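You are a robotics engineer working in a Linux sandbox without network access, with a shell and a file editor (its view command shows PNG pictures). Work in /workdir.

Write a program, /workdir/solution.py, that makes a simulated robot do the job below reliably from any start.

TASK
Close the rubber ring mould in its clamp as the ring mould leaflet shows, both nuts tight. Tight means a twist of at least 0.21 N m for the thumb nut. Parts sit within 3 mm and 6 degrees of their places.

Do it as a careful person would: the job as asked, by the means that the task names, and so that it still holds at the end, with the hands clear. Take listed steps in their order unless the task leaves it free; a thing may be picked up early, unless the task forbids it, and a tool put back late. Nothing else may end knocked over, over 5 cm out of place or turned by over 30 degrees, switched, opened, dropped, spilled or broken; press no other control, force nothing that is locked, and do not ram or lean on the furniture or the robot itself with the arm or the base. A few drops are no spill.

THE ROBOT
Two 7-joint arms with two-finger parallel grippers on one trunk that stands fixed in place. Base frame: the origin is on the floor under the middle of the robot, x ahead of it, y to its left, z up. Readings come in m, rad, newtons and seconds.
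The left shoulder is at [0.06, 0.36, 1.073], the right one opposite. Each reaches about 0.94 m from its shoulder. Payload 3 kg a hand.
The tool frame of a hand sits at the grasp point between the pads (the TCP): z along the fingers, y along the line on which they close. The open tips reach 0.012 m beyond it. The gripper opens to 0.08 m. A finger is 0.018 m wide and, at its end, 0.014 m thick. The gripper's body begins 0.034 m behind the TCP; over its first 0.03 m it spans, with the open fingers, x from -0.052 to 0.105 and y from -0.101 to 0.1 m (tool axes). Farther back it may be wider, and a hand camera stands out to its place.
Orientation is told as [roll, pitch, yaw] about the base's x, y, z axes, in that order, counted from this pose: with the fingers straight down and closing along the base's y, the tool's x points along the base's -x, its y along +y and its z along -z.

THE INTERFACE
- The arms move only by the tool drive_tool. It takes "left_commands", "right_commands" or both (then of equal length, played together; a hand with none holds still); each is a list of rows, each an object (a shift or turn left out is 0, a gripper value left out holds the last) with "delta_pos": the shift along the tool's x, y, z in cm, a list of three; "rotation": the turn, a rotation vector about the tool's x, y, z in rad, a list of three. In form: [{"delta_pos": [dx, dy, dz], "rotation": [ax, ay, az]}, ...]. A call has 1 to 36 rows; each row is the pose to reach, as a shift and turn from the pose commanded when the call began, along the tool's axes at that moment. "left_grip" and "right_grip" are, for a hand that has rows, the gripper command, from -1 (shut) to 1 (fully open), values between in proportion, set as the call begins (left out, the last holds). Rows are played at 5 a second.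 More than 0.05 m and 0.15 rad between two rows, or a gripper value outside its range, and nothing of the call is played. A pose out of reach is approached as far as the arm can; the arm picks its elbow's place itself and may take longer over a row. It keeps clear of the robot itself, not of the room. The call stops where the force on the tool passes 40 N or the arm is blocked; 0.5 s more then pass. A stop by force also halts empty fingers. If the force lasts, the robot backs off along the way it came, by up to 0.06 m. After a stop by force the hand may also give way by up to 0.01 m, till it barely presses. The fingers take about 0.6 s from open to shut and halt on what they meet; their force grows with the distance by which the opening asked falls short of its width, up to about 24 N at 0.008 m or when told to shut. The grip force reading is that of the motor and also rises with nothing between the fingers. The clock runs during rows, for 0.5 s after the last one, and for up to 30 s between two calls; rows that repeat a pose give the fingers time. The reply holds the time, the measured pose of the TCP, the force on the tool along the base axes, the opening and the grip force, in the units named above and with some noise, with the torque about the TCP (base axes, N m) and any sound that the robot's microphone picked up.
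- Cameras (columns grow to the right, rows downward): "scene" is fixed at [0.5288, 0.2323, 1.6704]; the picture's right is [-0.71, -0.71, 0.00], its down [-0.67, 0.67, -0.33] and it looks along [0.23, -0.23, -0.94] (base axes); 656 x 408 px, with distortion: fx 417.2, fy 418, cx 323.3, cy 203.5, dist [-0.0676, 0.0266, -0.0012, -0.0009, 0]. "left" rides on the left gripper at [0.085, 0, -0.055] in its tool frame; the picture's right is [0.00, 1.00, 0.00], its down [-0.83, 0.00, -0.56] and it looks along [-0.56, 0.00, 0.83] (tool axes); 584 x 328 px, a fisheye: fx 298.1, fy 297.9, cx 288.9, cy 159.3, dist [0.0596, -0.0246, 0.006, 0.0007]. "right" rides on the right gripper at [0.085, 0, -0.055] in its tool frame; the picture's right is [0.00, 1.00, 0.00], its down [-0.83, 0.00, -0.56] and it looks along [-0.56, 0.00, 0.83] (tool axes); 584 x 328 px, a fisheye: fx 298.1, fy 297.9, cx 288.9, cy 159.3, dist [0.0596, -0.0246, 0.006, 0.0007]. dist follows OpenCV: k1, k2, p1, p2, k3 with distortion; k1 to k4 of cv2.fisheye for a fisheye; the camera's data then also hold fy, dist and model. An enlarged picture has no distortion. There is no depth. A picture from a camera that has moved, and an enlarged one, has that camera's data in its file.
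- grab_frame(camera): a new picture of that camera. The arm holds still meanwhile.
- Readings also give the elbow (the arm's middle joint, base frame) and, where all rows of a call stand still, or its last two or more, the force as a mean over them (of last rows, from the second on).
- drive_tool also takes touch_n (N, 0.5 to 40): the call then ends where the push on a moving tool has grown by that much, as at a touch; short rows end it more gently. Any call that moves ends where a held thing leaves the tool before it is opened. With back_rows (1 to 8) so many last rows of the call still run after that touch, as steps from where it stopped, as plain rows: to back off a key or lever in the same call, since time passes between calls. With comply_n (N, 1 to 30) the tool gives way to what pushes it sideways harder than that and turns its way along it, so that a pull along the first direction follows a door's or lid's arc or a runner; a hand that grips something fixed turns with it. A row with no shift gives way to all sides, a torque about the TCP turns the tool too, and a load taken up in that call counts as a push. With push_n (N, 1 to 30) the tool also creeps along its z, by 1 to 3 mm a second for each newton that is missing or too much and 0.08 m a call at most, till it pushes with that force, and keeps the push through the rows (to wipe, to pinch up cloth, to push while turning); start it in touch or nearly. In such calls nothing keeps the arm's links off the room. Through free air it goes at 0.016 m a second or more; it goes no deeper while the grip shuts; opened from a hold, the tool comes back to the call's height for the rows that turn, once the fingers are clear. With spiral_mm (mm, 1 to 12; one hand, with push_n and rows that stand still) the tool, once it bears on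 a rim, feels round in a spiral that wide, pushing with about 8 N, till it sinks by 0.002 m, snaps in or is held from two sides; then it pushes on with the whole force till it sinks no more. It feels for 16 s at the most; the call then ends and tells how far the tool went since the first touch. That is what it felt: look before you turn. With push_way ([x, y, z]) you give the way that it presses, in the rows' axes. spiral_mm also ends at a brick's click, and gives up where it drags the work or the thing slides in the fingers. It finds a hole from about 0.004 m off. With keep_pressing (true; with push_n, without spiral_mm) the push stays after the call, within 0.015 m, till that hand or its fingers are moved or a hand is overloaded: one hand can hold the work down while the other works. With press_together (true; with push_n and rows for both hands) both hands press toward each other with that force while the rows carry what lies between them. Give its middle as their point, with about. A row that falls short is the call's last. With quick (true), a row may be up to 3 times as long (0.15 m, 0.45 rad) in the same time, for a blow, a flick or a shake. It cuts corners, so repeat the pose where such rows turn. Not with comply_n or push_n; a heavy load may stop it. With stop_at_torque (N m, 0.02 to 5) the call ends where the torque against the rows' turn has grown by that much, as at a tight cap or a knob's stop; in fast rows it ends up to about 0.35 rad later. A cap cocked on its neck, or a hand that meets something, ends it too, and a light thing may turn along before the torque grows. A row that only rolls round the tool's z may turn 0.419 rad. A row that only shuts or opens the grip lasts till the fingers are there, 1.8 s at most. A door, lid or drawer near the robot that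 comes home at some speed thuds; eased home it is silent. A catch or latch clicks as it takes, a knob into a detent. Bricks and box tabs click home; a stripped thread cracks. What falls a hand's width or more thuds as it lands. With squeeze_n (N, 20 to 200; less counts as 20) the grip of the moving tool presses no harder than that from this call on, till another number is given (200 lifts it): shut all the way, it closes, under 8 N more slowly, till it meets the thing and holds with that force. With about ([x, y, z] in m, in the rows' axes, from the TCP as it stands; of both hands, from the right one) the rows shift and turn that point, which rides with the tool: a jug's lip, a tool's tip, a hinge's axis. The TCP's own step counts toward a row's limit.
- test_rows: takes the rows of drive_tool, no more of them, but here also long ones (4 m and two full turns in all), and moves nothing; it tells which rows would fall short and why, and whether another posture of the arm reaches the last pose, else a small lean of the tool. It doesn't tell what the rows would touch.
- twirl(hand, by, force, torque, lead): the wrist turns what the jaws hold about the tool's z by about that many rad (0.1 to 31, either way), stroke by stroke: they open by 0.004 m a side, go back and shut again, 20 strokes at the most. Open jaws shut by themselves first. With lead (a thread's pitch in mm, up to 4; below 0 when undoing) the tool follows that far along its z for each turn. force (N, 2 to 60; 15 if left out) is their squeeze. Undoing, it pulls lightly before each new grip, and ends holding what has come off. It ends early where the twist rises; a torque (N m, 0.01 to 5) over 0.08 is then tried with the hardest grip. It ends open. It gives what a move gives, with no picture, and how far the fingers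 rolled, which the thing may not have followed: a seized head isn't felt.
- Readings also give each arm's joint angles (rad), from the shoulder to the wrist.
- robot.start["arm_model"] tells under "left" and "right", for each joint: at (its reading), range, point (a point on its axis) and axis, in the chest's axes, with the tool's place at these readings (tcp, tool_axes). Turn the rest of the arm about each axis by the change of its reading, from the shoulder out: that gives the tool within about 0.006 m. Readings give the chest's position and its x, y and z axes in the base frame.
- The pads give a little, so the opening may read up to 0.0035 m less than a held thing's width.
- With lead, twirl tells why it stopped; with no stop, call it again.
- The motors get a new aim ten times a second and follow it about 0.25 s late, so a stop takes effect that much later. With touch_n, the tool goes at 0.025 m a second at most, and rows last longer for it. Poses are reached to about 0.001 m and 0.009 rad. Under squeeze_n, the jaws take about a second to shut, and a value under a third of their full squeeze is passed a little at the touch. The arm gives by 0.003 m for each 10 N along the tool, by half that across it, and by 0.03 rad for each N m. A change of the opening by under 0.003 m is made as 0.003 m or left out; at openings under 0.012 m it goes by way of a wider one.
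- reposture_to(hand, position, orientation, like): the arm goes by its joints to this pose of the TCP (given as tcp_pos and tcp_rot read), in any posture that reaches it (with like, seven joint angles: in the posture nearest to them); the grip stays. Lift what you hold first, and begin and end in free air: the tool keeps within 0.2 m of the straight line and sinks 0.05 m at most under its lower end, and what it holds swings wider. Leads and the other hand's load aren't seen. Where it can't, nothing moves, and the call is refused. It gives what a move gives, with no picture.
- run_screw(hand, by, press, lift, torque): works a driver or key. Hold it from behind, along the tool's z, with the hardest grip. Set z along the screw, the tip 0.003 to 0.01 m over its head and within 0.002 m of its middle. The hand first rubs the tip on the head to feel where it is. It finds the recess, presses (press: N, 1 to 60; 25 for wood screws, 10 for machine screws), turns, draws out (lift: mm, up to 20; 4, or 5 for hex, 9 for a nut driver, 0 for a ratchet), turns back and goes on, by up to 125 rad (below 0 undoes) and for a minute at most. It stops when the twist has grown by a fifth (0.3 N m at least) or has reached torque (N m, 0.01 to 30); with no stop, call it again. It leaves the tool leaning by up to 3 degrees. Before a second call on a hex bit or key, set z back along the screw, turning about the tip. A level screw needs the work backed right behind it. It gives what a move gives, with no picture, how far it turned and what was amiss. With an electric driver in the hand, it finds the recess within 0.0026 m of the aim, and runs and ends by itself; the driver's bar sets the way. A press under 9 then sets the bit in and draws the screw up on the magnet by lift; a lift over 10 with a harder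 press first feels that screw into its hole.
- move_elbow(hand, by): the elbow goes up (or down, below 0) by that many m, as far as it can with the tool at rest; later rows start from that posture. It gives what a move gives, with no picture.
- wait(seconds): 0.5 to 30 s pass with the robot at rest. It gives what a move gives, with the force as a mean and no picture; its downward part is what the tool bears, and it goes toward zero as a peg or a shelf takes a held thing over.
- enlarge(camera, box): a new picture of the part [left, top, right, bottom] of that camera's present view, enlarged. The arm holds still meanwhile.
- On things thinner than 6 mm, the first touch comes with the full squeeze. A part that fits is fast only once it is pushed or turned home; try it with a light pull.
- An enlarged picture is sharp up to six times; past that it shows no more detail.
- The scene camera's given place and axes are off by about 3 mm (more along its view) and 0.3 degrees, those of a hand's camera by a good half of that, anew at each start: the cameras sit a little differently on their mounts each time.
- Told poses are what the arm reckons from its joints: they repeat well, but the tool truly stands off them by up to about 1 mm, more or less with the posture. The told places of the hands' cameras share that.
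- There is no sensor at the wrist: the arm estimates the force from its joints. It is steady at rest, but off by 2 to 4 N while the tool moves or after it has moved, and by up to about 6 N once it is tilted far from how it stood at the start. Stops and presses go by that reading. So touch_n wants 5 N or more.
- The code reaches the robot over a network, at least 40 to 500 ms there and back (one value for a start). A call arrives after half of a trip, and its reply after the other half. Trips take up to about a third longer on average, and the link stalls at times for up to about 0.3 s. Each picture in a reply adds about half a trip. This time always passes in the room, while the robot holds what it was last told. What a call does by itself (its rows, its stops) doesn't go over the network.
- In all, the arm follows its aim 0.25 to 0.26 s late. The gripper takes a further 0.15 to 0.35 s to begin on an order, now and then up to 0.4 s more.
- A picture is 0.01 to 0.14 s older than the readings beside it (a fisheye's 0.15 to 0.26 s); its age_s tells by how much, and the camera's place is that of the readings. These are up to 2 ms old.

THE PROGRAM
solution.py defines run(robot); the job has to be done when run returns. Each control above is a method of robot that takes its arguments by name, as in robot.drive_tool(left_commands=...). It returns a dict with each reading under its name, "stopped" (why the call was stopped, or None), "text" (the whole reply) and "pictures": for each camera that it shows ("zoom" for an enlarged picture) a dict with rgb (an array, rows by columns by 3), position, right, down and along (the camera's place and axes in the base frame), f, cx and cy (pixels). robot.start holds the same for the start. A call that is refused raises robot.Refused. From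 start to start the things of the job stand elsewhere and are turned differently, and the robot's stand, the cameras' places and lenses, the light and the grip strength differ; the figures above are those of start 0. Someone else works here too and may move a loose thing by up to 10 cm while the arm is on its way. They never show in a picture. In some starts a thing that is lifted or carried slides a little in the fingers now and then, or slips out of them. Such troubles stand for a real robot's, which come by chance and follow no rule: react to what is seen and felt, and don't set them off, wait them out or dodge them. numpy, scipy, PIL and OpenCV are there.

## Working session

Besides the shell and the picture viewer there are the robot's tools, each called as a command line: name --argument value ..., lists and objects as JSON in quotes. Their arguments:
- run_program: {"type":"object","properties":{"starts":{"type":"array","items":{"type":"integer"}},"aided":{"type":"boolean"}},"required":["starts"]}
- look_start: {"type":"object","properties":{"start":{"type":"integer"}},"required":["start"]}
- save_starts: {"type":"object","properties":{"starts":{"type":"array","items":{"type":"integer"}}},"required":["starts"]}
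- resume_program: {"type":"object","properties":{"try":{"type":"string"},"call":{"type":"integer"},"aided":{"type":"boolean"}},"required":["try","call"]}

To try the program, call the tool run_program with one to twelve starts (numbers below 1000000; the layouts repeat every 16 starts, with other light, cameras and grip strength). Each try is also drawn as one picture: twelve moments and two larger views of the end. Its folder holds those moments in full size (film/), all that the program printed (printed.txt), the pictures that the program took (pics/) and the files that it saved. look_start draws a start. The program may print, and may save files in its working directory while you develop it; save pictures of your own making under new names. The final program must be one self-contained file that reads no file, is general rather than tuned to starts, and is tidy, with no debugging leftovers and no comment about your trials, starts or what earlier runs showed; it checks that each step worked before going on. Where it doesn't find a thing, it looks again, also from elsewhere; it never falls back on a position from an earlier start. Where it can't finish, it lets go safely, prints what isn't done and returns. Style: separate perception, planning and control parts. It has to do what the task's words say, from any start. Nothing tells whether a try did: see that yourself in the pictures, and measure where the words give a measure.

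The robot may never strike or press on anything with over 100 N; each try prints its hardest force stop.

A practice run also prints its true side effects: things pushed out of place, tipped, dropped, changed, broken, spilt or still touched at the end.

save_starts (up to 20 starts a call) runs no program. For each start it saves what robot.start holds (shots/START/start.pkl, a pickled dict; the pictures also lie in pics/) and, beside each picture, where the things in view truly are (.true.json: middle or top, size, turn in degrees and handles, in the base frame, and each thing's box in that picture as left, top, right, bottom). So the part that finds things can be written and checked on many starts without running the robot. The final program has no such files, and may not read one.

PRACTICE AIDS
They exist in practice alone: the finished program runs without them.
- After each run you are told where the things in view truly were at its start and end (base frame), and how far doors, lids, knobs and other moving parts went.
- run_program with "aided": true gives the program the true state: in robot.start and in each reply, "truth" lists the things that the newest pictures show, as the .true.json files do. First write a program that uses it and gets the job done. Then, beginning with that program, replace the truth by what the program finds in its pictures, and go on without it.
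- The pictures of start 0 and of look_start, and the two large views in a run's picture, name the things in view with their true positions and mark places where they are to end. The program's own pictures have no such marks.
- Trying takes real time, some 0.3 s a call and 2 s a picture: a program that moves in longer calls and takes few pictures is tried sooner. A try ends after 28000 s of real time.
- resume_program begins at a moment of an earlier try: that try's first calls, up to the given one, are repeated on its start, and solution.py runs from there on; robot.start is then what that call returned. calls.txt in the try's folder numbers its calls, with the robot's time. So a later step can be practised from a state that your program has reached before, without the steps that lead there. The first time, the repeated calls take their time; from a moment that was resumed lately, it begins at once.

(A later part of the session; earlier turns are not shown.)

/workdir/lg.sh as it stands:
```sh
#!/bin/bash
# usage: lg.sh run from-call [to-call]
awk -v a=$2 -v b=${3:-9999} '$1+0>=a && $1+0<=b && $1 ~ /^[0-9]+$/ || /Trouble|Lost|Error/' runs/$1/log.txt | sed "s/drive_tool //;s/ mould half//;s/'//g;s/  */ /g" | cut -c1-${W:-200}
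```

```bash
cd /workdir; cat dl.py; cat /tmp/u3.py; sed -n 140,207p src/35_find.py; python /tmp/u3.py 079_start18 134 168
```

```text
import pickle,sys,glob,json,time
for f in sorted(glob.glob('/workdir/src/[0-4]*.py')): exec(compile(open(f).read(),f,'exec'))
from mont import mont
np.set_printoptions(precision=2,suppress=True,linewidth=170)
def cam(p):
    A=np.array([p['right'],p['down'],p['along']]).T; U,_,V=np.linalg.svd(A); return make_pose(p['position'],U@V)
def draw(v,sh,pose,oth=(),im=None,col=(255,0,0)):
    im=v.rgb.copy() if im is None else im;e=visible_edges(v,sh,pose,oth)
    for p in v.project(transform(pose,e[:,:3])): cv2.circle(im,(int(p[0]*8),int(p[1]*8)),7,col,-1,cv2.LINE_AA,3)
    return im
NAMES={'yellow mould half':YELLOW,'pink mould half':PINK,'pressure plate':PLATE,'mould clamp':CLAMP,'slim brass core':SLIM,'stout brass core':STOUT,'brass sprue bush':BUSH,'thumb nut':NUT}
def truth(s):
    T={}
    for c in('scene','left','right'):
        for t in json.load(open(f'/workdir/shots/{s%16}/pics/000_{c}.true.json'))['things']: T[(t['name'],tuple(t['centre']))]=t
    return [(NAMES[t['name']],flat_pose(*t['centre'][:2],.74,np.radians(t['yaw']))) for t in T.values() if t['name'] in NAMES]

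def survey_log(s):
    return pickle.load(open(glob.glob(f'/workdir/runs/00[89]_start{16+s}/log.pkl')[0],'rb'))[0]
def views_of(log): return [View(e['pic'],cam(e['pic']),[(hand_solids(e['width']),e['tool'])]) for e in log]
CAM_ON_TOOL=make_pose((0.085,0,-0.055),Rotation.from_matrix(np.array([[0,1,0],[-.829,0,-.559],[-.559,0,.829]]).T).as_matrix())
def run_views(run,width=0.08):
    out=[]
    for f in sorted(glob.glob(f'/workdir/runs/{run}/pics/*_zoom.png')):
        j=json.load(open(f[:-3]+'json'));j['rgb']=cv2.imread(f)[...,::-1]
        c=cam(j);out.append(View(j,c,[(hand_solids(width),c@inverse(CAM_ON_TOOL))]))
    return out
def call_views(run,width=0.08):
    calls=[int(l.split()[0]) for l in open(f'/workdir/runs/{run}/calls.txt') if 'enlarge' in l]
    F=sorted(glob.glob(f'/workdir/runs/{run}/pics/*_zoom.png'),key=lambda f:int(f.split('/')[-1].split('_')[0]))
    calls=calls[-len(F):]
    def get(n,mount=np.eye(4),width=width):
        f=F[calls.index(n)];j=json.load(open(f[:-3]+'json'));j['rgb']=cv2.imread(f)[...,::-1]
        c=cam(j);return View(j,c@mount,[(hand_solids(width),c@inverse(CAM_ON_TOOL))])
    return calls,get
import zlib
def load(run,n=None):
    S=pickle.loads(zlib.decompress(open(f'/workdir/runs/{run}/states.z','rb').read()))
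    n=max(k for k in S if n is None or k<=n);st=S[n]
    if isinstance(st,bytes): st=pickle.loads(zlib.decompress(st))
    sc=Scene();T=[sc.clamp]+sc.parts
    for t,p in zip(T,st['poses']): t.pose=p
    sc.mounted=[T[i] for i in st['mounted']];sc.table=st['table'];sc.clutter=st['clutter'].astype(np.float32)
    sc.bare=np.unpackbits(st['bare']).reshape(Grid.SHAPE)>0
    s=st['start']
    P=Planner(sc,{side:Reach(s['arm_model'][side],np.array(s['chest position'])) for side in('right','left')})
    sides={};side=None
    for l in open(f'/workdir/runs/{run}/log.txt'):
        w=l.split()
        if len(w)>3 and w[2] in('drive_tool','reposture_to','twirl'): sides[int(w[0])+1]=sides[int(w[0])+2]={'l':'left','r':'right'}[w[3]],float(l.split(' w=')[1].split('/')[0])/1e3
    try: calls,g=call_views(run)
    except Exception: calls,g=[],None
    def views(a,b=None): return [g(c,st['mounts'][sides[c][0]],sides[c][1]) for c in calls if a<=c<=(b or a)]
    return sc,P,views
import sys; sys.path.insert(0,'/workdir')
from sv import *
run=sys.argv[1];a,b=int(sys.argv[2]),int(sys.argv[3])
calls,g=call_views(run)
ims=[];lab=[]
for c in calls:
    if a<=c<=b:
        v=g(c)
        if v.camera[2,3]<0.9:
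            im=cv2.resize(v.rgb,(240,240),interpolation=cv2.INTER_AREA).copy();cv2.putText(im,str(c),(4,18),0,0.6,(255,255,0),2);ims.append(im)
            t=v.camera@inverse(CAM_ON_TOOL);print(c,t[:3,3]*1e3,round(np.pi-lean_of(t),2))
mont(ims,'v/a.png',6,1)

def looks_hollow(views, top):
    """Whether a brass part's top has a dark middle, as the bush's funnel has."""
    middle = top + np.concatenate([circle(radius * MM, 0, count=12)[:, :3] for radius in (1, 2.5, 4)])
    rim = top + circle(6.5 * MM, 0, count=24)[:, :3]
    ratios = [np.percentile(view.sample(view.project(middle))[:, 0], 15) / np.median(view.sample(view.project(rim))[:, 0] + 1)
              for view in views if view.clear_of(middle, ()).all()]
    return bool(ratios) and np.median(ratios) < 0.8


def brass_top_agrees(views, shape, pose):
    return not (shape.is_round and is_upright(pose)) or looks_hollow(views, transform(pose, UP * shape.height)) == (shape is BUSH)


def sightings(views, shape, table, allowed, others=(), colours=None):
    """Where the views show a part of this shape standing on the table: (merit, shape, pose), merit up to 1."""
    found = []
    for guess, score in outline_matches(views, shape, table, allowed, colours or [shape.colour]):
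        fits = [fit_view_by_view(views, shape, guess @ flat_pose(yaw=turn), others) for turn in look_alike_turns(shape)]
        pose, support = max(fits, key=lambda fit: fit[1])
        if support > 0.45:
            found.append((support * np.sqrt(score) * (1 if brass_top_agrees(views, shape, pose) else 0.6), shape, pose))
    return found


def specks_of(views, colour, table, allowed):
    """Places on the table at which something small has the colour, the likeliest first."""
    def share_of_views(z):
        layers = np.array([view.from_above(view.colours[colour], z) for view in views])
        return np.nansum(layers, 0) / np.maximum(np.isfinite(layers).sum(0), 1)

    disc = outline_template(SLIM, 0.0)
    scores = np.max([cv2.filter2D(share_of_views(table + z * MM).astype(np.float32), -1, disc) for z in (12, 22, 33)], 0) * allowed
    return [np.append(Grid.place(cell), table) for cell in peaks_of(scores, 0.25, 40 * MM)[:6]]


def silhouette_match(view, shape, pose, evidence):
    """Slide the part over the table to where its silhouette stands out best: (score, pose)."""
    def shrunk(image):
        return cv2.resize(image.astype(np.float32), None, fx=0.25, fy=0.25, interpolation=cv2.INTER_AREA)

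    inside = shrunk(view.shadow_of([(shape.solids, pose)], 0.0))
    if inside.sum() < 9:
        return 0.0, pose
    reach = int(0.4 * np.sqrt(inside.sum())) | 1
    near = cv2.dilate(inside, cv2.getStructuringElement(cv2.MORPH_ELLIPSE, (reach + 2, reach + 2)))
    left, top, width, height = cv2.boundingRect((near > 0).astype(np.uint8))
    template = (inside / inside.sum() - (near - inside) / (near - inside).sum())[top:top + height, left:left + width]
    _, score, _, corner = cv2.minMaxLoc(cv2.matchTemplate(shrunk(evidence), template, cv2.TM_CCORR))
    middle = corners_of((shape.solids, pose)).mean(0)
    pixel = view.project(middle) + 4 * (np.array(corner) - (left, top))
    return score, shifted(pose, view.on_level(pixel, middle[2]) - middle)


def close_sightings(view, shape, spot, others):
    """Fits of a brass part near the spot, standing and in each of its rests: (pose, support)."""
    evidence = (0.5 * view.colours["gold"] + 0.5 * ~view.colours["table"]) * (view.unblocked & ~view.shadow_of(others, 1.5 * MM))
    fits = []
    for rest in (np.eye(4), *shape.rests):
        yaws = ALL_YAWS if abs(rest[2, 2]) < 0.5 else (0.0,)
        matches = sorted((silhouette_match(view, shape, flat_pose(*spot, yaw) @ rest, evidence) for yaw in yaws), key=lambda match: -match[0])
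        for _, guess in matches[:4]:
            score, guess = silhouette_match(view, shape, guess, evidence)
            if score > 0.3:
                fits.append(fit_resting([view], shape, guess, ON_TABLE, others))
    return fits

Traceback (most recent call last):
  File "/tmp/u3.py", line 12, in <module>
    mont(ims,'v/a.png',6,1)
    ~~~~^^^^^^^^^^^^^^^^^^^
  File "/workdir/mont.py", line 5, in mont
    w=max(i.width for i in ims);h=max(i.height for i in ims)
ValueError: max() iterable argument is empty
```

View /workdir/v/a.png

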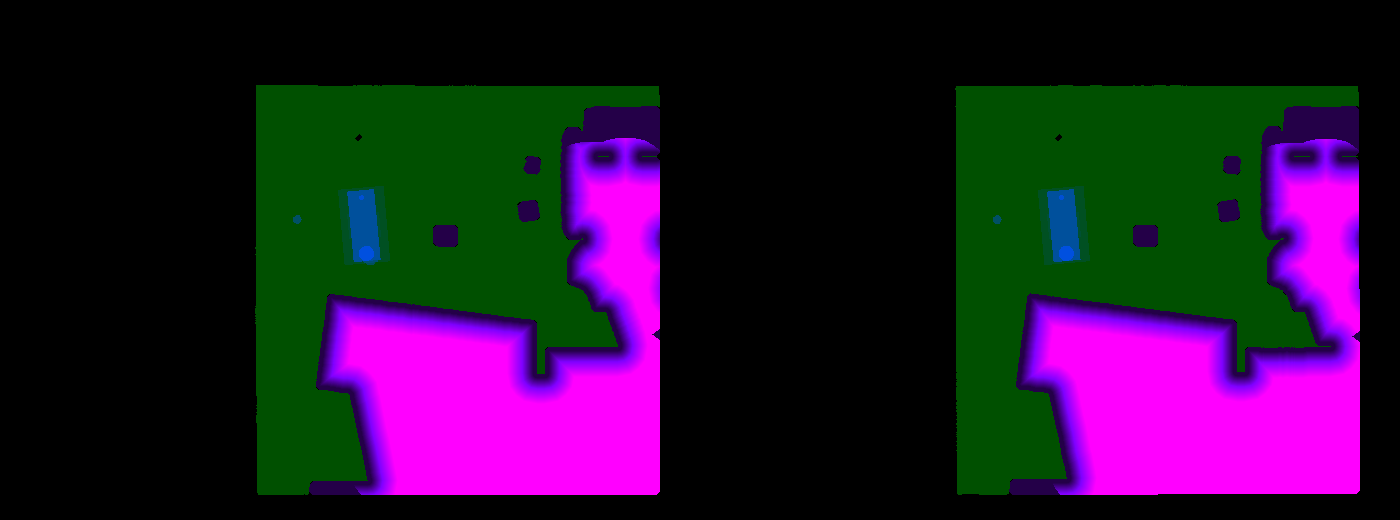

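```bash
cd /workdir; sed 's/<0.9:/<1.05:/; s/(240,240)/(300,300)/; s/,6,1)/,5,1)/' /tmp/u3.py > /tmp/u4.py; python /tmp/u4.py 079_start18 134 168 >/dev/null; cat src/36_astray.py
```

```text
def surface_samples(shape):
    """Points spread evenly over the part's surface, counted from its middle, and the outward normals there."""
    def distance(points):
        return np.min([solid.distance(points) for solid in shape.solids], 0)

    corners = corners_of((shape.padded(1 * MM), np.eye(4)))
    points = np.random.default_rng(0).uniform(corners.min(0), corners.max(0), (9000, 3))
    points = points[np.abs(distance(points)) < 0.4 * MM][:300]
    normals = unit(np.stack([distance(points + step) - distance(points - step) for step in 0.1 * MM * np.eye(3)], -1))
    outside = distance(points + 1 * MM * normals) > 0.4 * MM
    return points[outside] - UP * shape.height / 2, normals[outside]


def unexplained(view, colour, things):
    """How much each pixel speaks for (up to 1) or against a part of the colour that is none of the things."""
    evidence = np.where(view.colours[colour], 1.0, np.where(view.colours["table"], -1.0, -0.5))
    explained = np.zeros(evidence.shape, bool)
    for thing in sorted(things, key=lambda thing: thing.position[2]):
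        alike = thing.shape.colour == colour
        explained[view.shadow_of([(thing.shape.solids, thing.pose)], 1.5 * MM if alike else -1.5 * MM)] = alike
    return cv2.blur((np.minimum(evidence, ~explained) * view.unblocked).astype(np.float32), (7, 7))


def evidence_at(views, images, points):
    return np.array([view.contains(pixels := view.project(points)) * view.sample(pixels, image) for view, image in zip(views, images)])


def patches_of(points):
    """The points, parted into those that hang together as seen from above, in the order of their first ones."""
    mask = np.zeros(Grid.SHAPE, bool)
    mask[Grid.cells(points)] = True
    labels = ndimage.label(ndimage.binary_dilation(mask))[0][Grid.cells(points)]
    return [points[labels == label] for label in dict.fromkeys(labels) if (labels == label).sum() > 8]


def covering_poses(views, images, shape, seeds, table):
    """Poses of any slant at which the silhouette is filled with the part's colour and a band around it is not, the best first.

    They are found by a random search that starts with the part's middle at the seeds.
    """
    def scores_of(middles, axes):
        spokes, outward = points @ axes.swapaxes(1, 2), normals @ axes.swapaxes(1, 2)
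        facing = np.array([np.abs(outward @ unit(view.eye - middles)[..., None])[..., 0] for view in views])
        inner, outer = (scale ** 2 * (facing * evidence_at(views, images, middles[:, None] + scale * spokes)).mean((0, 2))
                        for scale in (1, 1.25))
        return inner - 0.6 * (outer - inner) - 20 * np.maximum(table - middles[:, 2] - spokes[..., 2].min(1), 0)

    chance, (points, normals) = np.random.default_rng(0), surface_samples(shape)
    middles, axes = chance.choice(seeds, 400), Rotation.from_quat(chance.normal(size=(400, 4))).as_matrix()
    scores = scores_of(middles, axes)
    for spread in np.geomspace(1.0, 0.04, 150):
        steps = spread * chance.normal(size=(len(scores), 6)) * (chance.random((len(scores), 6)) < 0.5)
        moved, turned = middles + 0.3 * shape.width * steps[:, :3], rotation(0.6 * steps[:, 3:]) @ axes
        trial = scores_of(moved, turned)
        better = trial > scores
        middles[better], axes[better], scores[better] = moved[better], turned[better], trial[better]
        kept = np.argsort(-scores)[:max(30, int(0.975 * len(scores)))]
        middles, axes, scores = middles[kept], axes[kept], scores[kept]
    return [make_pose(middle, turn) @ flat_pose(z=-shape.height / 2) for middle, turn, score in zip(middles, axes, scores) if score > 0.1]


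def look_alikes(shape, pose):
    """The poses that give much the same silhouette as this one."""
    ways_up = [way for way in (pose, pose @ turned_over(2, shape.height / 2, shape.height / 2)) if way[2, 2] >= 0 or not shape.reversible]
    return [way @ flat_pose(yaw=turn) for way in ways_up for turn in look_alike_turns(shape)]


def fit_any_pose(views, shape, things, seeds, table):
    """Find a part however it lies, near seeds given with the likeliest first; returns its pose and its support."""
    def fitted(pose, reach):
        return fit_pose(views, shape, pose, ASTRAY[:5] + (1e-3,) if shape.is_round else ASTRAY, others, reach=reach, axes=pose[:3, :3])

    def shown(fit):
        return np.mean([share_shown(view, shape, fit[0], others) for view in views])

    def merit(fit):
        return (2 * fit[1] - 1) * shown(fit)

    others = [(thing.shape.solids, thing.pose) for thing in things]
    images = [unexplained(view, shape.colour, things) for view in views]
    found = [(None, 0.0)]
    for patch in patches_of(seeds[evidence_at(views, images, seeds).mean(0) > 0.3])[:5]:
        if found[-1][1] < FULL_SUPPORT:
            guesses = covering_poses(views, images, shape, patch, table)[::3]
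            fits = [fitted(alike, 5 * MM) for guess in guesses for alike in look_alikes(shape, guess)]
            fits += [fitted(alike, 3 * MM) for pose, _ in sorted(fits, key=merit)[-2:] for alike in look_alikes(shape, pose)]
            found += [fit for fit in sorted(fits, key=merit)[-1:] if shown(fit) > 0.2]
    return max(found, key=lambda fit: fit[1])
```

View /workdir/v/a.png

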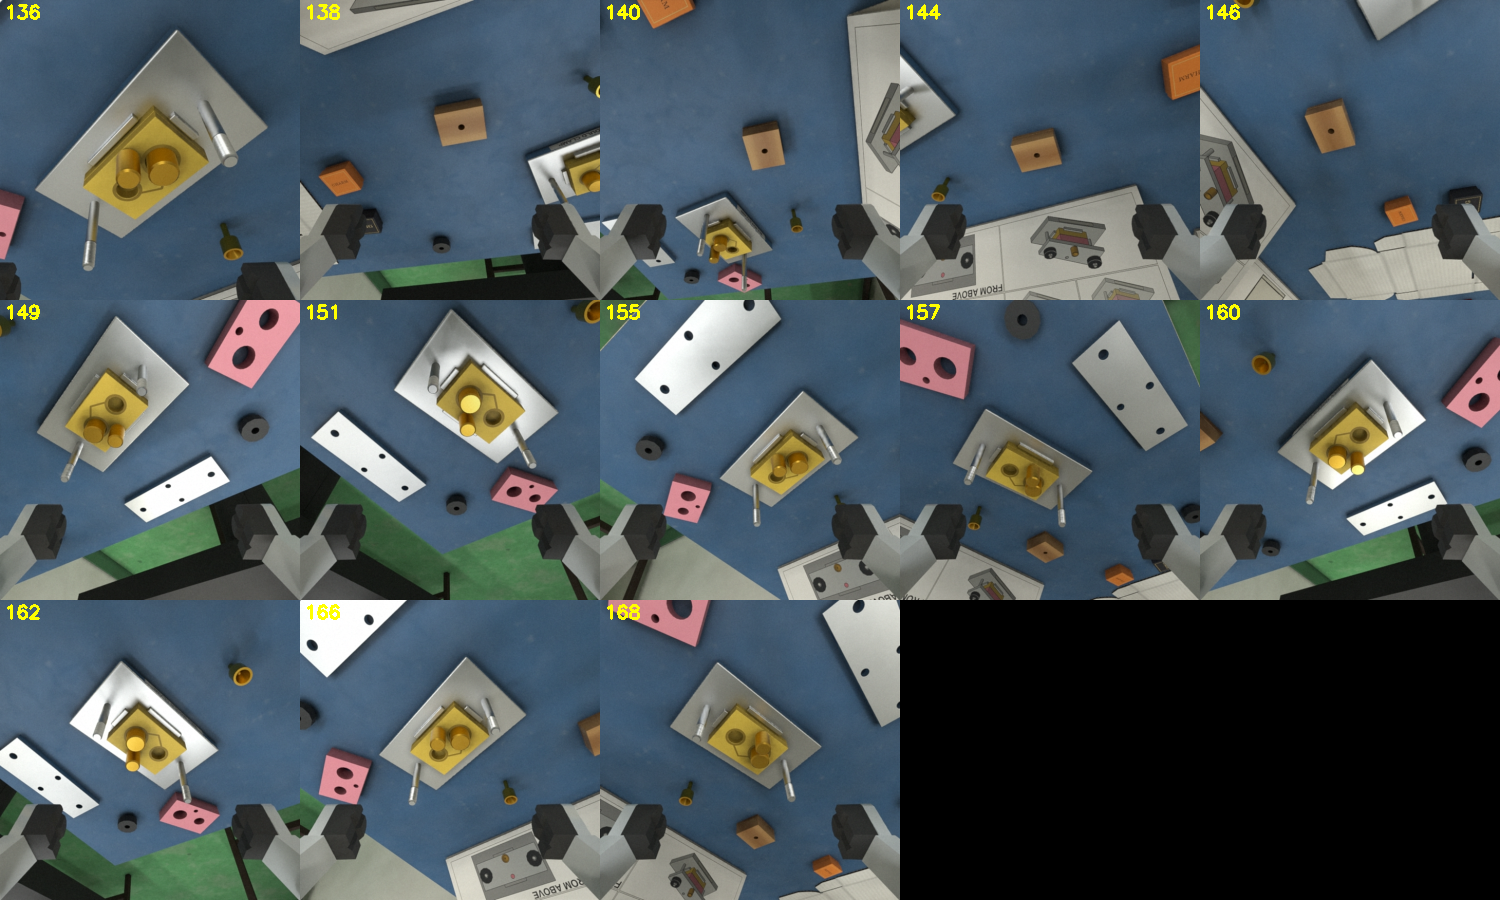

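```bash
cd /workdir; sed -n 95,247p src/30_fit.py; grep -n "rests\|def footprint" -A2 src/20_shapes.py | head -60
```

```text
        return mask > 0

    @cached_property
    def unblocked(self):
        return ~self.shadow_of(self.blockers, 2 * MM)

    @cached_property
    def colours(self):
        """A mask for each colour that matters, with the camera's colour cast taken out by the table's blue."""
        def analysed(image):
            hue, saturation, value = np.moveaxis(cv2.cvtColor(image / 255, cv2.COLOR_RGB2HSV), -1, 0)
            return hue, saturation, value, (hue > 190) & (hue < 240) & (saturation > 0.22)

        _, saturation, _, blue = analysed(self.image)
        plain = blue & (saturation > 0.3)
        tint = np.median(self.image[plain], 0) if plain.mean() > 0.1 else self.TABLE_TINT
        gains = np.clip(self.TABLE_TINT * tint.mean() / tint, 0.85, 1.18).astype(np.float32)
        hue, saturation, value, blue = analysed(self.image * gains)
        light = np.median(value[blue]) if blue.mean() > 0.02 else 0.45
        return {"table": blue,
                "pink": ((hue > 315) | (hue < 10)) & (saturation > 0.17) & (saturation < 0.6),
                "gold": (hue > 12) & (hue < 80) & (saturation > np.where(value > self.GLARE, 0.1, 0.3)),
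                "steel": (saturation < 0.22) & (value > 0.7 * light),
                "black": (saturation < 0.26) & (value < 0.9 * light)}

    def from_above(self, mask, z):
        """The mask laid onto the map's grid at height z, with NaN where the view shows nothing."""
        plane = np.array([[0, Grid.CELL, Grid.LOW[0] - self.eye[0]], [Grid.CELL, 0, Grid.LOW[1] - self.eye[1]],
                          [0, 0, z - self.eye[2]]])
        lens = np.array([[self.focal[0], 0, self.centre[0]], [0, self.focal[1], self.centre[1]], [0, 0, 1]])
        return cv2.warpPerspective(np.where(self.unblocked, mask, np.nan).astype(np.float32),
                                   lens @ self.camera[:3, :3].T @ plane, Grid.SHAPE[::-1],
                                   flags=cv2.INTER_LINEAR | cv2.WARP_INVERSE_MAP, borderValue=np.nan)


def own_edges(view, shape, pose, others):
    eye = transform(inverse(pose), view.eye)
    edges = np.concatenate([shape.edges, *(shape.underside if eye[2] < 0 else ()), *[side.flanks(eye) for side in shape.round_sides]])
    points = transform(pose, edges[:, :3])
    facing = np.abs((unit(edges[:, :3] - eye) * edges[:, 3:]).sum(-1)) < 0.97
    return edges[facing & view.clear_of(points, others) & ~view.hidden(points, [(shape.solids, pose)], -0.25 * MM)]


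def visible_edges(view, shape, pose, others):
    """The samples of the edges of the shape and its riders that the view shows, in the shape's own frame."""
    members = [(shape, np.eye(4)), *shape.riders]
    bodies = [(member.solids, pose @ offset) for member, offset in members]
    shown = []
    for index, (member, offset) in enumerate(members):
        edges = own_edges(view, member, pose @ offset, [*others, *bodies[:index], *bodies[index + 1:]])
        shown.append(np.hstack([transform(offset, edges[:, :3]), edges[:, 3:] @ offset[:3, :3].T]))
    return np.concatenate(shown)


def share_shown(view, shape, pose, others):
    return len(visible_edges(view, shape, pose, others)) / len(shape.edges)


def projected_edges(view, edges, pose):
    """The edge samples as points, pixels and unit normals in the picture."""
    points = transform(pose, edges[:, :3])
    pixels = view.project(points)
    along = unit(view.project(points + 0.1 * MM * edges[:, 3:] @ pose[:3, :3].T) - pixels)
    return points, pixels, np.stack([-along[:, 1], along[:, 0]], -1)


def nearest_steps(view, pixels, normals, reach):
    """How far along each normal the colour steps most sharply, and how clear that step is (0 to 1)."""
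    offsets = np.arange(-reach - 2, reach + 3)
    along = np.stack([normals[:, 1], -normals[:, 0]], -1)
    grid = (pixels[:, None, None] + offsets[None, :, None, None] * normals[:, None, None]
            + np.array([-2, 0, 2])[None, None, :, None] * along[:, None, None])
    profile = view.sample(grid).mean(2)
    steps = np.linalg.norm(profile[:, 2:] - profile[:, :-2], axis=-1)
    contrast = steps[:, 1:-1] / (profile[:, 2:-2].mean(-1) + 40)
    peaks = (steps[:, 1:-1] >= steps[:, :-2]) & (steps[:, 1:-1] > steps[:, 2:])
    merit = peaks * np.minimum(contrast, 0.5) * np.exp(-0.7 * (offsets[2:-2] / reach) ** 2)
    rows, best = np.arange(len(pixels)), merit.argmax(1)
    before, peak, after = (steps[rows, best + k] for k in range(3))
    fraction = 0.5 * (before - after) / np.minimum(before - 2 * peak + after, -1e-6)
    clarity = peaks[rows, best] * np.clip((contrast[rows, best] - 0.035) / 0.1, 0, 1)
    return offsets[2:-2][best] + np.clip(fraction, -0.5, 0.5), clarity


def edge_equations(view, edges, pose, reach):
    """Pixel misfits of the edges, their weights, and their slopes for a step of the part and of the camera."""
    points, pixels, normals = projected_edges(view, edges, pose)
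    local = view.local(points)
    reach = int(np.clip(reach * view.focal[0] / local[:, 2].mean(), 3, 30))
    misfits, clarity = nearest_steps(view, pixels, normals, reach)
    slope = normals * view.focal / local[:, 2:]
    slope = np.column_stack([slope, -(slope * local[:, :2]).sum(-1) / local[:, 2]])
    world = slope @ view.camera[:3, :3].T
    by_part = np.hstack([world, np.cross(points - pose[:3, 3], world)])
    by_camera = -np.hstack([slope, np.cross(local, slope)])
    return misfits, clarity, by_part, by_camera, reach


def solve_robustly(slopes, misfits, clarity, scale, prior_weights, prior_misfits):
    """Least squares that discounts stray edges; all edges together count as a few dozen measurements."""
    step = np.zeros(slopes.shape[1])
    share = min(1.0, 60 / max(clarity.sum(), 1)) / 0.5 ** 2
    for width in (2 * scale, scale, scale):
        weights = share * clarity / (1 + ((misfits - slopes @ step) / width) ** 2) ** 2
        normal = (slopes * weights[:, None]).T @ slopes + prior_weights
        step = np.linalg.solve(normal, slopes.T @ (weights * misfits) + prior_weights @ prior_misfits)
    return step


def fit_pose(views, shape, pose, leeway, others=(), anchor=None, reach=2 * MM, axes=np.eye(3)):
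    """Draw the shape's edges onto those in the views; leeway says how far the pose may leave the anchor.

    Leeway is three shifts and three turns along the given axes.
    Returns the pose and its support: the share of the visible edges that the pictures bear out.
    """
    anchor = pose if anchor is None else anchor
    frame = np.kron(np.eye(2), axes)
    prior = frame @ np.diag(np.asarray(leeway) ** -2.0) @ frame.T
    support = 0.0
    for stage in (1, 1, 0.6, 0.6, 0.3, 0.3, 0.2):
        shown = [(view, visible_edges(view, shape, pose, others)) for view in views]
        equations = [edge_equations(view, edges, pose, stage * reach) for view, edges in shown if len(edges) > 8]
        if not equations:
            return pose, 0.0
        misfits, clarity, slopes = (np.concatenate([part[k] for part in equations]) for k in range(3))
        scale = max(1.2, 0.35 * max(part[4] for part in equations))
        step = solve_robustly(slopes, misfits, clarity, scale, prior, pose_difference(anchor, pose))
        support = float((np.minimum(2 * clarity, 1) * (np.abs(misfits - slopes @ step) < 1.3)).mean())
        pose = nudged(pose, step)
    return pose, support


def fit_mount(views, shape, pose, others):
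    """The small shift and turn of the camera on its mount that makes all views of a part on the table agree.

    Returns it with the part's pose and the support that the views then give.
    """
    views, told, table = [copy.copy(view) for view in views], [view.camera for view in views], pose[2, 3]
    pose = fit_pose(views, shape, pose, ON_TABLE, others, reach=6 * MM)[0]
    mount = np.zeros(6)
    leeway = np.array([0.02, 0.02, 0.5 * MM, 1e-3, 1e-3, 0.3] + [1.5 * MM] * 3 + [0.003] * 3)
    for reach in (3.5, 3.5, 2, 2, 1, 1, 0.7, 0.7):
        equations = [edge_equations(view, visible_edges(view, shape, pose, others), pose, reach * MM) for view in views]
        misfits, clarity, by_part, by_camera = (np.concatenate([part[k] for part in equations]) for k in range(4))
        slopes = np.hstack([by_part, by_camera])
        prior = np.concatenate([UP * (table - pose[2, 3]), swing_between(pose[:3, 2], UP), -mount])
        step = solve_robustly(slopes, misfits, clarity, 0.5 * equations[0][4], np.diag((0.25 * leeway) ** -2.0), prior)
        pose, mount = nudged(pose, step[:6]), mount + step[6:]
        for view, camera in zip(views, told):
            view.camera = camera @ nudged(np.eye(4), mount)
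    return nudged(np.eye(4), mount), pose, np.median([fit_pose([view], shape, pose, ANY_HEIGHT, others)[1] for view in views])


27:    rests: tuple = ()
28-    reversible: bool = False
29-    underside: tuple = ()
--
36:    def footprint(self):
37-        return np.unique(self.solids[0].skin(10 * MM) * (1, 1, 0), axis=0)
38-
--
106:                 outline=circle(radius, 0)[:, :2], waist=10 * MM, rests=(turned_over(1, height / 2, radius),), reversible=True)
107-
108-
--
115:                 rests=(turned_over(1, 27 * MM, 8 * MM), turned_over(2, 27 * MM, 7 * MM)))
116-
117-
```

```bash
cd /workdir; W=200 ./lg.sh 079_start3 200 300 | grep -v " fit " | grep -v "grip: 1.0}" | head -90; echo ....;  W=200 ./lg.sh 079_start3 460 545 | grep -v " fit " | grep -v "grip: 1.0}" | head -40; python /tmp/u4.py 079_start3 476 502 >/dev/null
```

```text
200 395 l n=1 {left_grip: -1.0} p=[ 518.6 -216.6 756.3] F=[-0.6 -0.2 0.8] Mz=0.05 w=29.0/37 j3=0.53 j7=0.13 ez=1.15 | 
200 395 line_up 
201 397 l n=4 {} p=[ 518.7 -216.7 771.1] F=[ 0.3 -0.8 -0.3] Mz=0.28 w=29.0/37 j3=0.54 j7=0.13 ez=1.16 | 
202 401 l n=17 {} p=[575.7 -77.6 833.8] F=[ 0.4 -1.1 -0.3] Mz=0.14 w=29.0/37 j3=0.59 j7=-0.10 ez=1.24 | 
202 401 CHAOS drop thumb nut at [575.7 -77.7 818.1] rel=[ -8.9 -37.2 78.7]
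203 402 l n=5 {left_grip: 0.23} p=[595.9 -28.4 855.6] F=[-0.1 -1.2 -0.4] Mz=0.13 w=49.0/0 j3=0.64 j7=-0.20 ez=1.26 | 
203 402 PRINT Set back: the part slipped out of the fingers.
205 408 reposture_to l n=0 {hand: left, position: [0.3798, 0.4998, 1.073], orientation: [0.0, 0.0, 0.0], like: [-0.41, -0.5, 0.0, 2.5, 0.0, 1.1, -0.41]} p=[ 379.3 500. 1072.8] F=[ 0.4 -1.2 0.4] Mz=0.1
214 423 survey -> []
216 432 NUT ok=False play=7.28 [(press, [0.784, 0.792], 0, 38.0)]
216 432 INPLACE thumb nut False mounted=False [(-0.3, 0, 0.14), (-0.3, 0, 0.14)]
227 454 ASTRAY thumb nut v5 spot=[ 656.8 -151.6] True mid=[ 658.3 -151.9 746.9] lean=180 roll=-0 err=[ 0.3 0.1 -0.1] -3.2 [([0.564, 0.09, 0.747], 0), ([0.658, -0.152, 0.747], 180)]
227 454 carry_out thumb nut right cost=1.5 host=None tilt=[0.51, 0.87]
228 464 r n=14 {right_grip: -0.07} p=[ 666.5 -157.9 802.3] F=[ 0.9 0.7 -1. ] Mz=0.08 w=37.1/0 j3=1.07 j7=-1.90 ez=1.13 | 
230 466 r n=4 {} p=[ 665.4 -156.8 776.9] F=[-0.9 1.4 0.8] Mz=0.02 w=37.1/0 j3=1.05 j7=-1.96 ez=1.12 | 
231 468 r n=7 {touch_n: 7.0} p=[ 666.3 -157.3 758. ] F=[1.1 0.3 0.6] Mz=0.14 w=37.1/0 j3=1.03 j7=-1.97 ez=1.11 | 
232 469 r n=1 {right_grip: -1.0} p=[ 669.8 -159.5 763.8] F=[ 5.2 -3.9 11.8] Mz=0.06 w=0.0/28 j3=1.04 j7=-1.97 ez=1.11 | 
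232 469 PRINT Set back: the fingers did not close on the thumb nut.
233 471 r n=1 {right_grip: -0.8} p=[ 669.8 -159.3 764.2] F=[0.9 0.1 0.3] Mz=0.01 w=8.0/0 j3=1.04 j7=-1.97 ez=1.11 | 
234 474 r n=10 {} p=[ 666.3 -157.7 838. ] F=[ 0.1 0.5 -1. ] Mz=-0.12 w=8.0/0 j3=1.11 j7=-1.94 ez=1.15 | 
235 475 r n=3 {} p=[ 669.7 -159.4 843.9] F=[ 0.2 0.9 -1.7] Mz=-0.04 w=8.0/0 j3=1.11 j7=-1.94 ez=1.15 | 
237 487 reposture_to r n=0 {hand: right, position: [0.3798, -0.5002, 1.073], orientation: [0.0, 0.0, 0.0], like: [-0.41, -0.5, 0.0, 2.5, 0.0, 1.1, -0.41]} p=[ 379.8 -499.7 1073.2] F=[-0.5 1.2 0.2] Mz=
246 502 survey -> []
248 511 NUT ok=False play=7.27 [(press, [0.784, 0.792], 0, 38.0)]
248 511 INPLACE thumb nut False mounted=False [(-0.3, 0, 0.11), (-0.3, 0, 0.11)]
250 516 reposture_to l n=0 {hand: left, position: [0.3798, 0.4998, 1.073], orientation: [0.0, 0.0, 0.0], like: [-0.41, -0.5, 0.0, 2.5, 0.0, 1.1, -0.41]} p=[ 379.6 499.4 1073.4] F=[ 0.9 0. -0.8] Mz=0.1
260 535 ASTRAY thumb nut v5 spot=[ 653.4 -150.2] True mid=[ 654.9 -150.2 746.7] lean=180 roll=-0 err=[-1.1 0.8 -0.3] -0.4 [([0.564, 0.09, 0.747], 0), ([0.656, -0.151, 0.747], 180)]
260 535 carry_out thumb nut right cost=1.6 host=None tilt=[0.51, 0.87]
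261 547 r n=25 {right_grip: -0.07} p=[ 651. -158.5 802.3] F=[ 0.3 -0.6 -0.2] Mz=0.33 w=36.7/0 j3=0.87 j7=-0.29 ez=1.20 | 
263 549 r n=4 {} p=[ 649.3 -159.2 778. ] F=[ 0.9 -0.7 1. ] Mz=0.31 w=36.7/0 j3=0.83 j7=-0.26 ez=1.19 | 
264 551 r n=7 {touch_n: 7.0} p=[ 650.1 -159.3 758.1] F=[ 0.9 -0.3 0.4] Mz=0.21 w=36.7/0 j3=0.78 j7=-0.26 ez=1.18 | 
265 552 r n=1 {right_grip: -1.0} p=[ 650.6 -161. 764.5] F=[0.7 0.2 1.6] Mz=0.07 w=0.0/28 j3=0.80 j7=-0.28 ez=1.18 | stopped in row 1 (right hand): the force on the tool passed its limit at 44 N (the r
266 553 r n=1 {right_grip: -1.0} p=[ 650.7 -161. 764.4] F=[ 0.2 -0.2 2.3] Mz=0.06 w=0.0/30 j3=0.80 j7=-0.28 ez=1.18 | 
266 553 PRINT Set back: the fingers did not close on the thumb nut.
267 554 r n=1 {right_grip: -0.8} p=[ 650.6 -161. 764.3] F=[ 0.8 0.6 -0.5] Mz=0.03 w=8.0/0 j3=0.80 j7=-0.28 ez=1.18 | 
268 557 r n=10 {} p=[ 650.4 -160.6 843.3] F=[1.7 1.2 0.2] Mz=0.16 w=8.0/0 j3=0.98 j7=-0.33 ez=1.22 | 
270 566 reposture_to r n=0 {hand: right, position: [0.3798, -0.5002, 1.073], orientation: [0.0, 0.0, 0.0], like: [-0.41, -0.5, 0.0, 2.5, 0.0, 1.1, -0.41]} p=[ 379.9 -500.6 1073. ] F=[ 1. -0.6 2.1] Mz=
279 581 survey -> []
281 590 NUT ok=False play=7.30 [(press, [0.784, 0.792], 0, 38.0)]
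281 590 INPLACE thumb nut False mounted=False [(-0.2, 0, 0.13), (-0.2, 0, 0.13)]
292 612 ASTRAY thumb nut v5 spot=[ 657.3 -147.3] True mid=[ 659.4 -147.1 746.8] lean=180 roll=0 err=[ 0.4 -0.1 -0.2] 0.7 [([0.564, 0.09, 0.747], 0), ([0.659, -0.147, 0.747], 180)]
292 612 carry_out thumb nut right cost=1.6 host=None tilt=[0.51, 0.87]
293 625 r n=26 {right_grip: -0.07} p=[ 653.3 -154.9 802.3] F=[0.4 0.7 0.6] Mz=0.25 w=36.7/0 j3=0.72 j7=0.24 ez=1.22 | 
295 626 r n=4 {} p=[ 652.2 -154.2 777.6] F=[1. 0. 0.9] Mz=0.38 w=36.7/0 j3=0.68 j7=0.28 ez=1.21 | 
296 628 r n=7 {touch_n: 7.0} p=[ 652. -153.9 758. ] F=[ 0.9 -0.7 1. ] Mz=0.41 w=36.7/0 j3=0.60 j7=0.36 ez=1.20 | 
297 630 r n=1 {right_grip: -1.0} p=[ 652. -154.3 758.5] F=[-0.1 -1.1 3.5] Mz=0.41 w=0.0/28 j3=0.60 j7=0.36 ez=1.20 | 
297 630 PRINT Set back: the fingers did not close on the thumb nut.
298 631 r n=1 {right_grip: -0.8} p=[ 652. -154.3 758.5] F=[1.1 0.1 1.3] Mz=0.40 w=8.0/0 j3=0.60 j7=0.36 ez=1.20 | 
299 634 r n=10 {} p=[ 652.5 -153.9 843.3] F=[ 2.3 -0.6 -0.4] Mz=0.20 w=8.0/0 j3=0.83 j7=0.18 ez=1.25 | 
....
460 1001 l n=7 {touch_n: 7.0} p=[702.5 -1. 773.2] F=[0.8 0. 0.1] Mz=0.23 w=24.1/0 j3=0.49 j7=-1.85 ez=1.16 | 
461 1002 l n=1 {left_grip: -1.0} p=[702.6 -1.1 773.5] F=[ 1. -0.5 0.5] Mz=0.25 w=14.7/37 j3=0.49 j7=-1.85 ez=1.16 | 
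461 1002 line_up 
462 1003 l n=4 {} p=[702.6 -1.2 788. ] F=[ 0.6 -0.8 -0.4] Mz=0.17 w=14.7/37 j3=0.50 j7=-1.85 ez=1.17 | 
463 1008 l n=17 {} p=[635.9 -1.4 857.6] F=[-0.8 -0.4 -0.2] Mz=0.22 w=14.7/37 j3=0.58 j7=-1.81 ez=1.25 | 
463 1008 CHAOS drop sprue bush at [636.3 -1.1 824.4] rel=[ 86.3 -14.4 84.7]
464 1009 l n=5 {left_grip: -0.13} p=[579.3 -1.5 858.4] F=[ 0.4 -0.3 0.4] Mz=0.20 w=34.7/0 j3=0.62 j7=-1.77 ez=1.28 | 
464 1009 PRINT Set back: the part slipped out of the fingers.
466 1016 reposture_to l n=0 {hand: left, position: [0.3798, 0.4998, 1.073], orientation: [0.0, 0.0, 0.0], like: [-0.41, -0.5, 0.0, 2.5, 0.0, 1.1, -0.41]} p=[ 379.7 499.8 1073.1] F=[ 2. -1.3 0.7] Mz=0.
475 1032 survey -> [sprue bush]
489 1068 survey -> []
492 1087 INPLACE sprue bush False mounted=False [(-4.1, 0, 0.04), (4.8, 0, 0.03), (-15.3, 27, 0.0)]
502 1106 ASTRAY sprue bush v5 spot=[635.8 -3.5] True mid=[632.8 -10.9 753.4] lean=115 roll=-36 err=[-0.2 0.1 -0.6] 0.0 [([0.633, -0.011, 0.754], 113)]
502 1106 PRINT Set back: the sprue bush cannot be brought to its place.
504 1132 reposture_to r n=0 {hand: right, position: [0.3798, -0.5002, 1.073], orientation: [0.0, 0.0, 0.0], like: [-0.41, -0.5, 0.0, 2.5, 0.0, 1.1, -0.41]} p=[ 379.7 -499.9 1072.9] F=[ 0.6 -0.7 0.9] M
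513 1148 survey -> [sprue bush]
527 1183 survey -> []
529 1199 reposture_to l n=0 {hand: left, position: [0.3798, 0.4998, 1.073], orientation: [0.0, 0.0, 0.0], like: [-0.41, -0.5, 0.0, 2.5, 0.0, 1.1, -0.41]} p=[ 379.7 500.2 1072.8] F=[-0.2 -1.2 0.7] Mz=0
531 1202 INPLACE sprue bush False mounted=False [(-3.2, 0, 0.03), (4.5, 0, 0.03), (-4.9, 3, 0.03)]
541 1221 ASTRAY sprue bush v5 spot=[636.2 -3.3] True mid=[632.8 -10.9 753.3] lean=115 roll=-4 err=[-0.2 0.1 -0.7] 0.0 [([0.633, -0.011, 0.754], 113)]
541 1221 PRINT Set back: the sprue bush cannot be brought to its place.
543 1246 reposture_to r n=0 {hand: right, position: [0.3798, -0.5002, 1.073], orientation: [0.0, 0.0, 0.0], like: [-0.41, -0.5, 0.0, 2.5, 0.0, 1.1, -0.41]} p=[ 379.5 -500.3 1073.2] F=[ 0.3 -0.6 0. ] M
```

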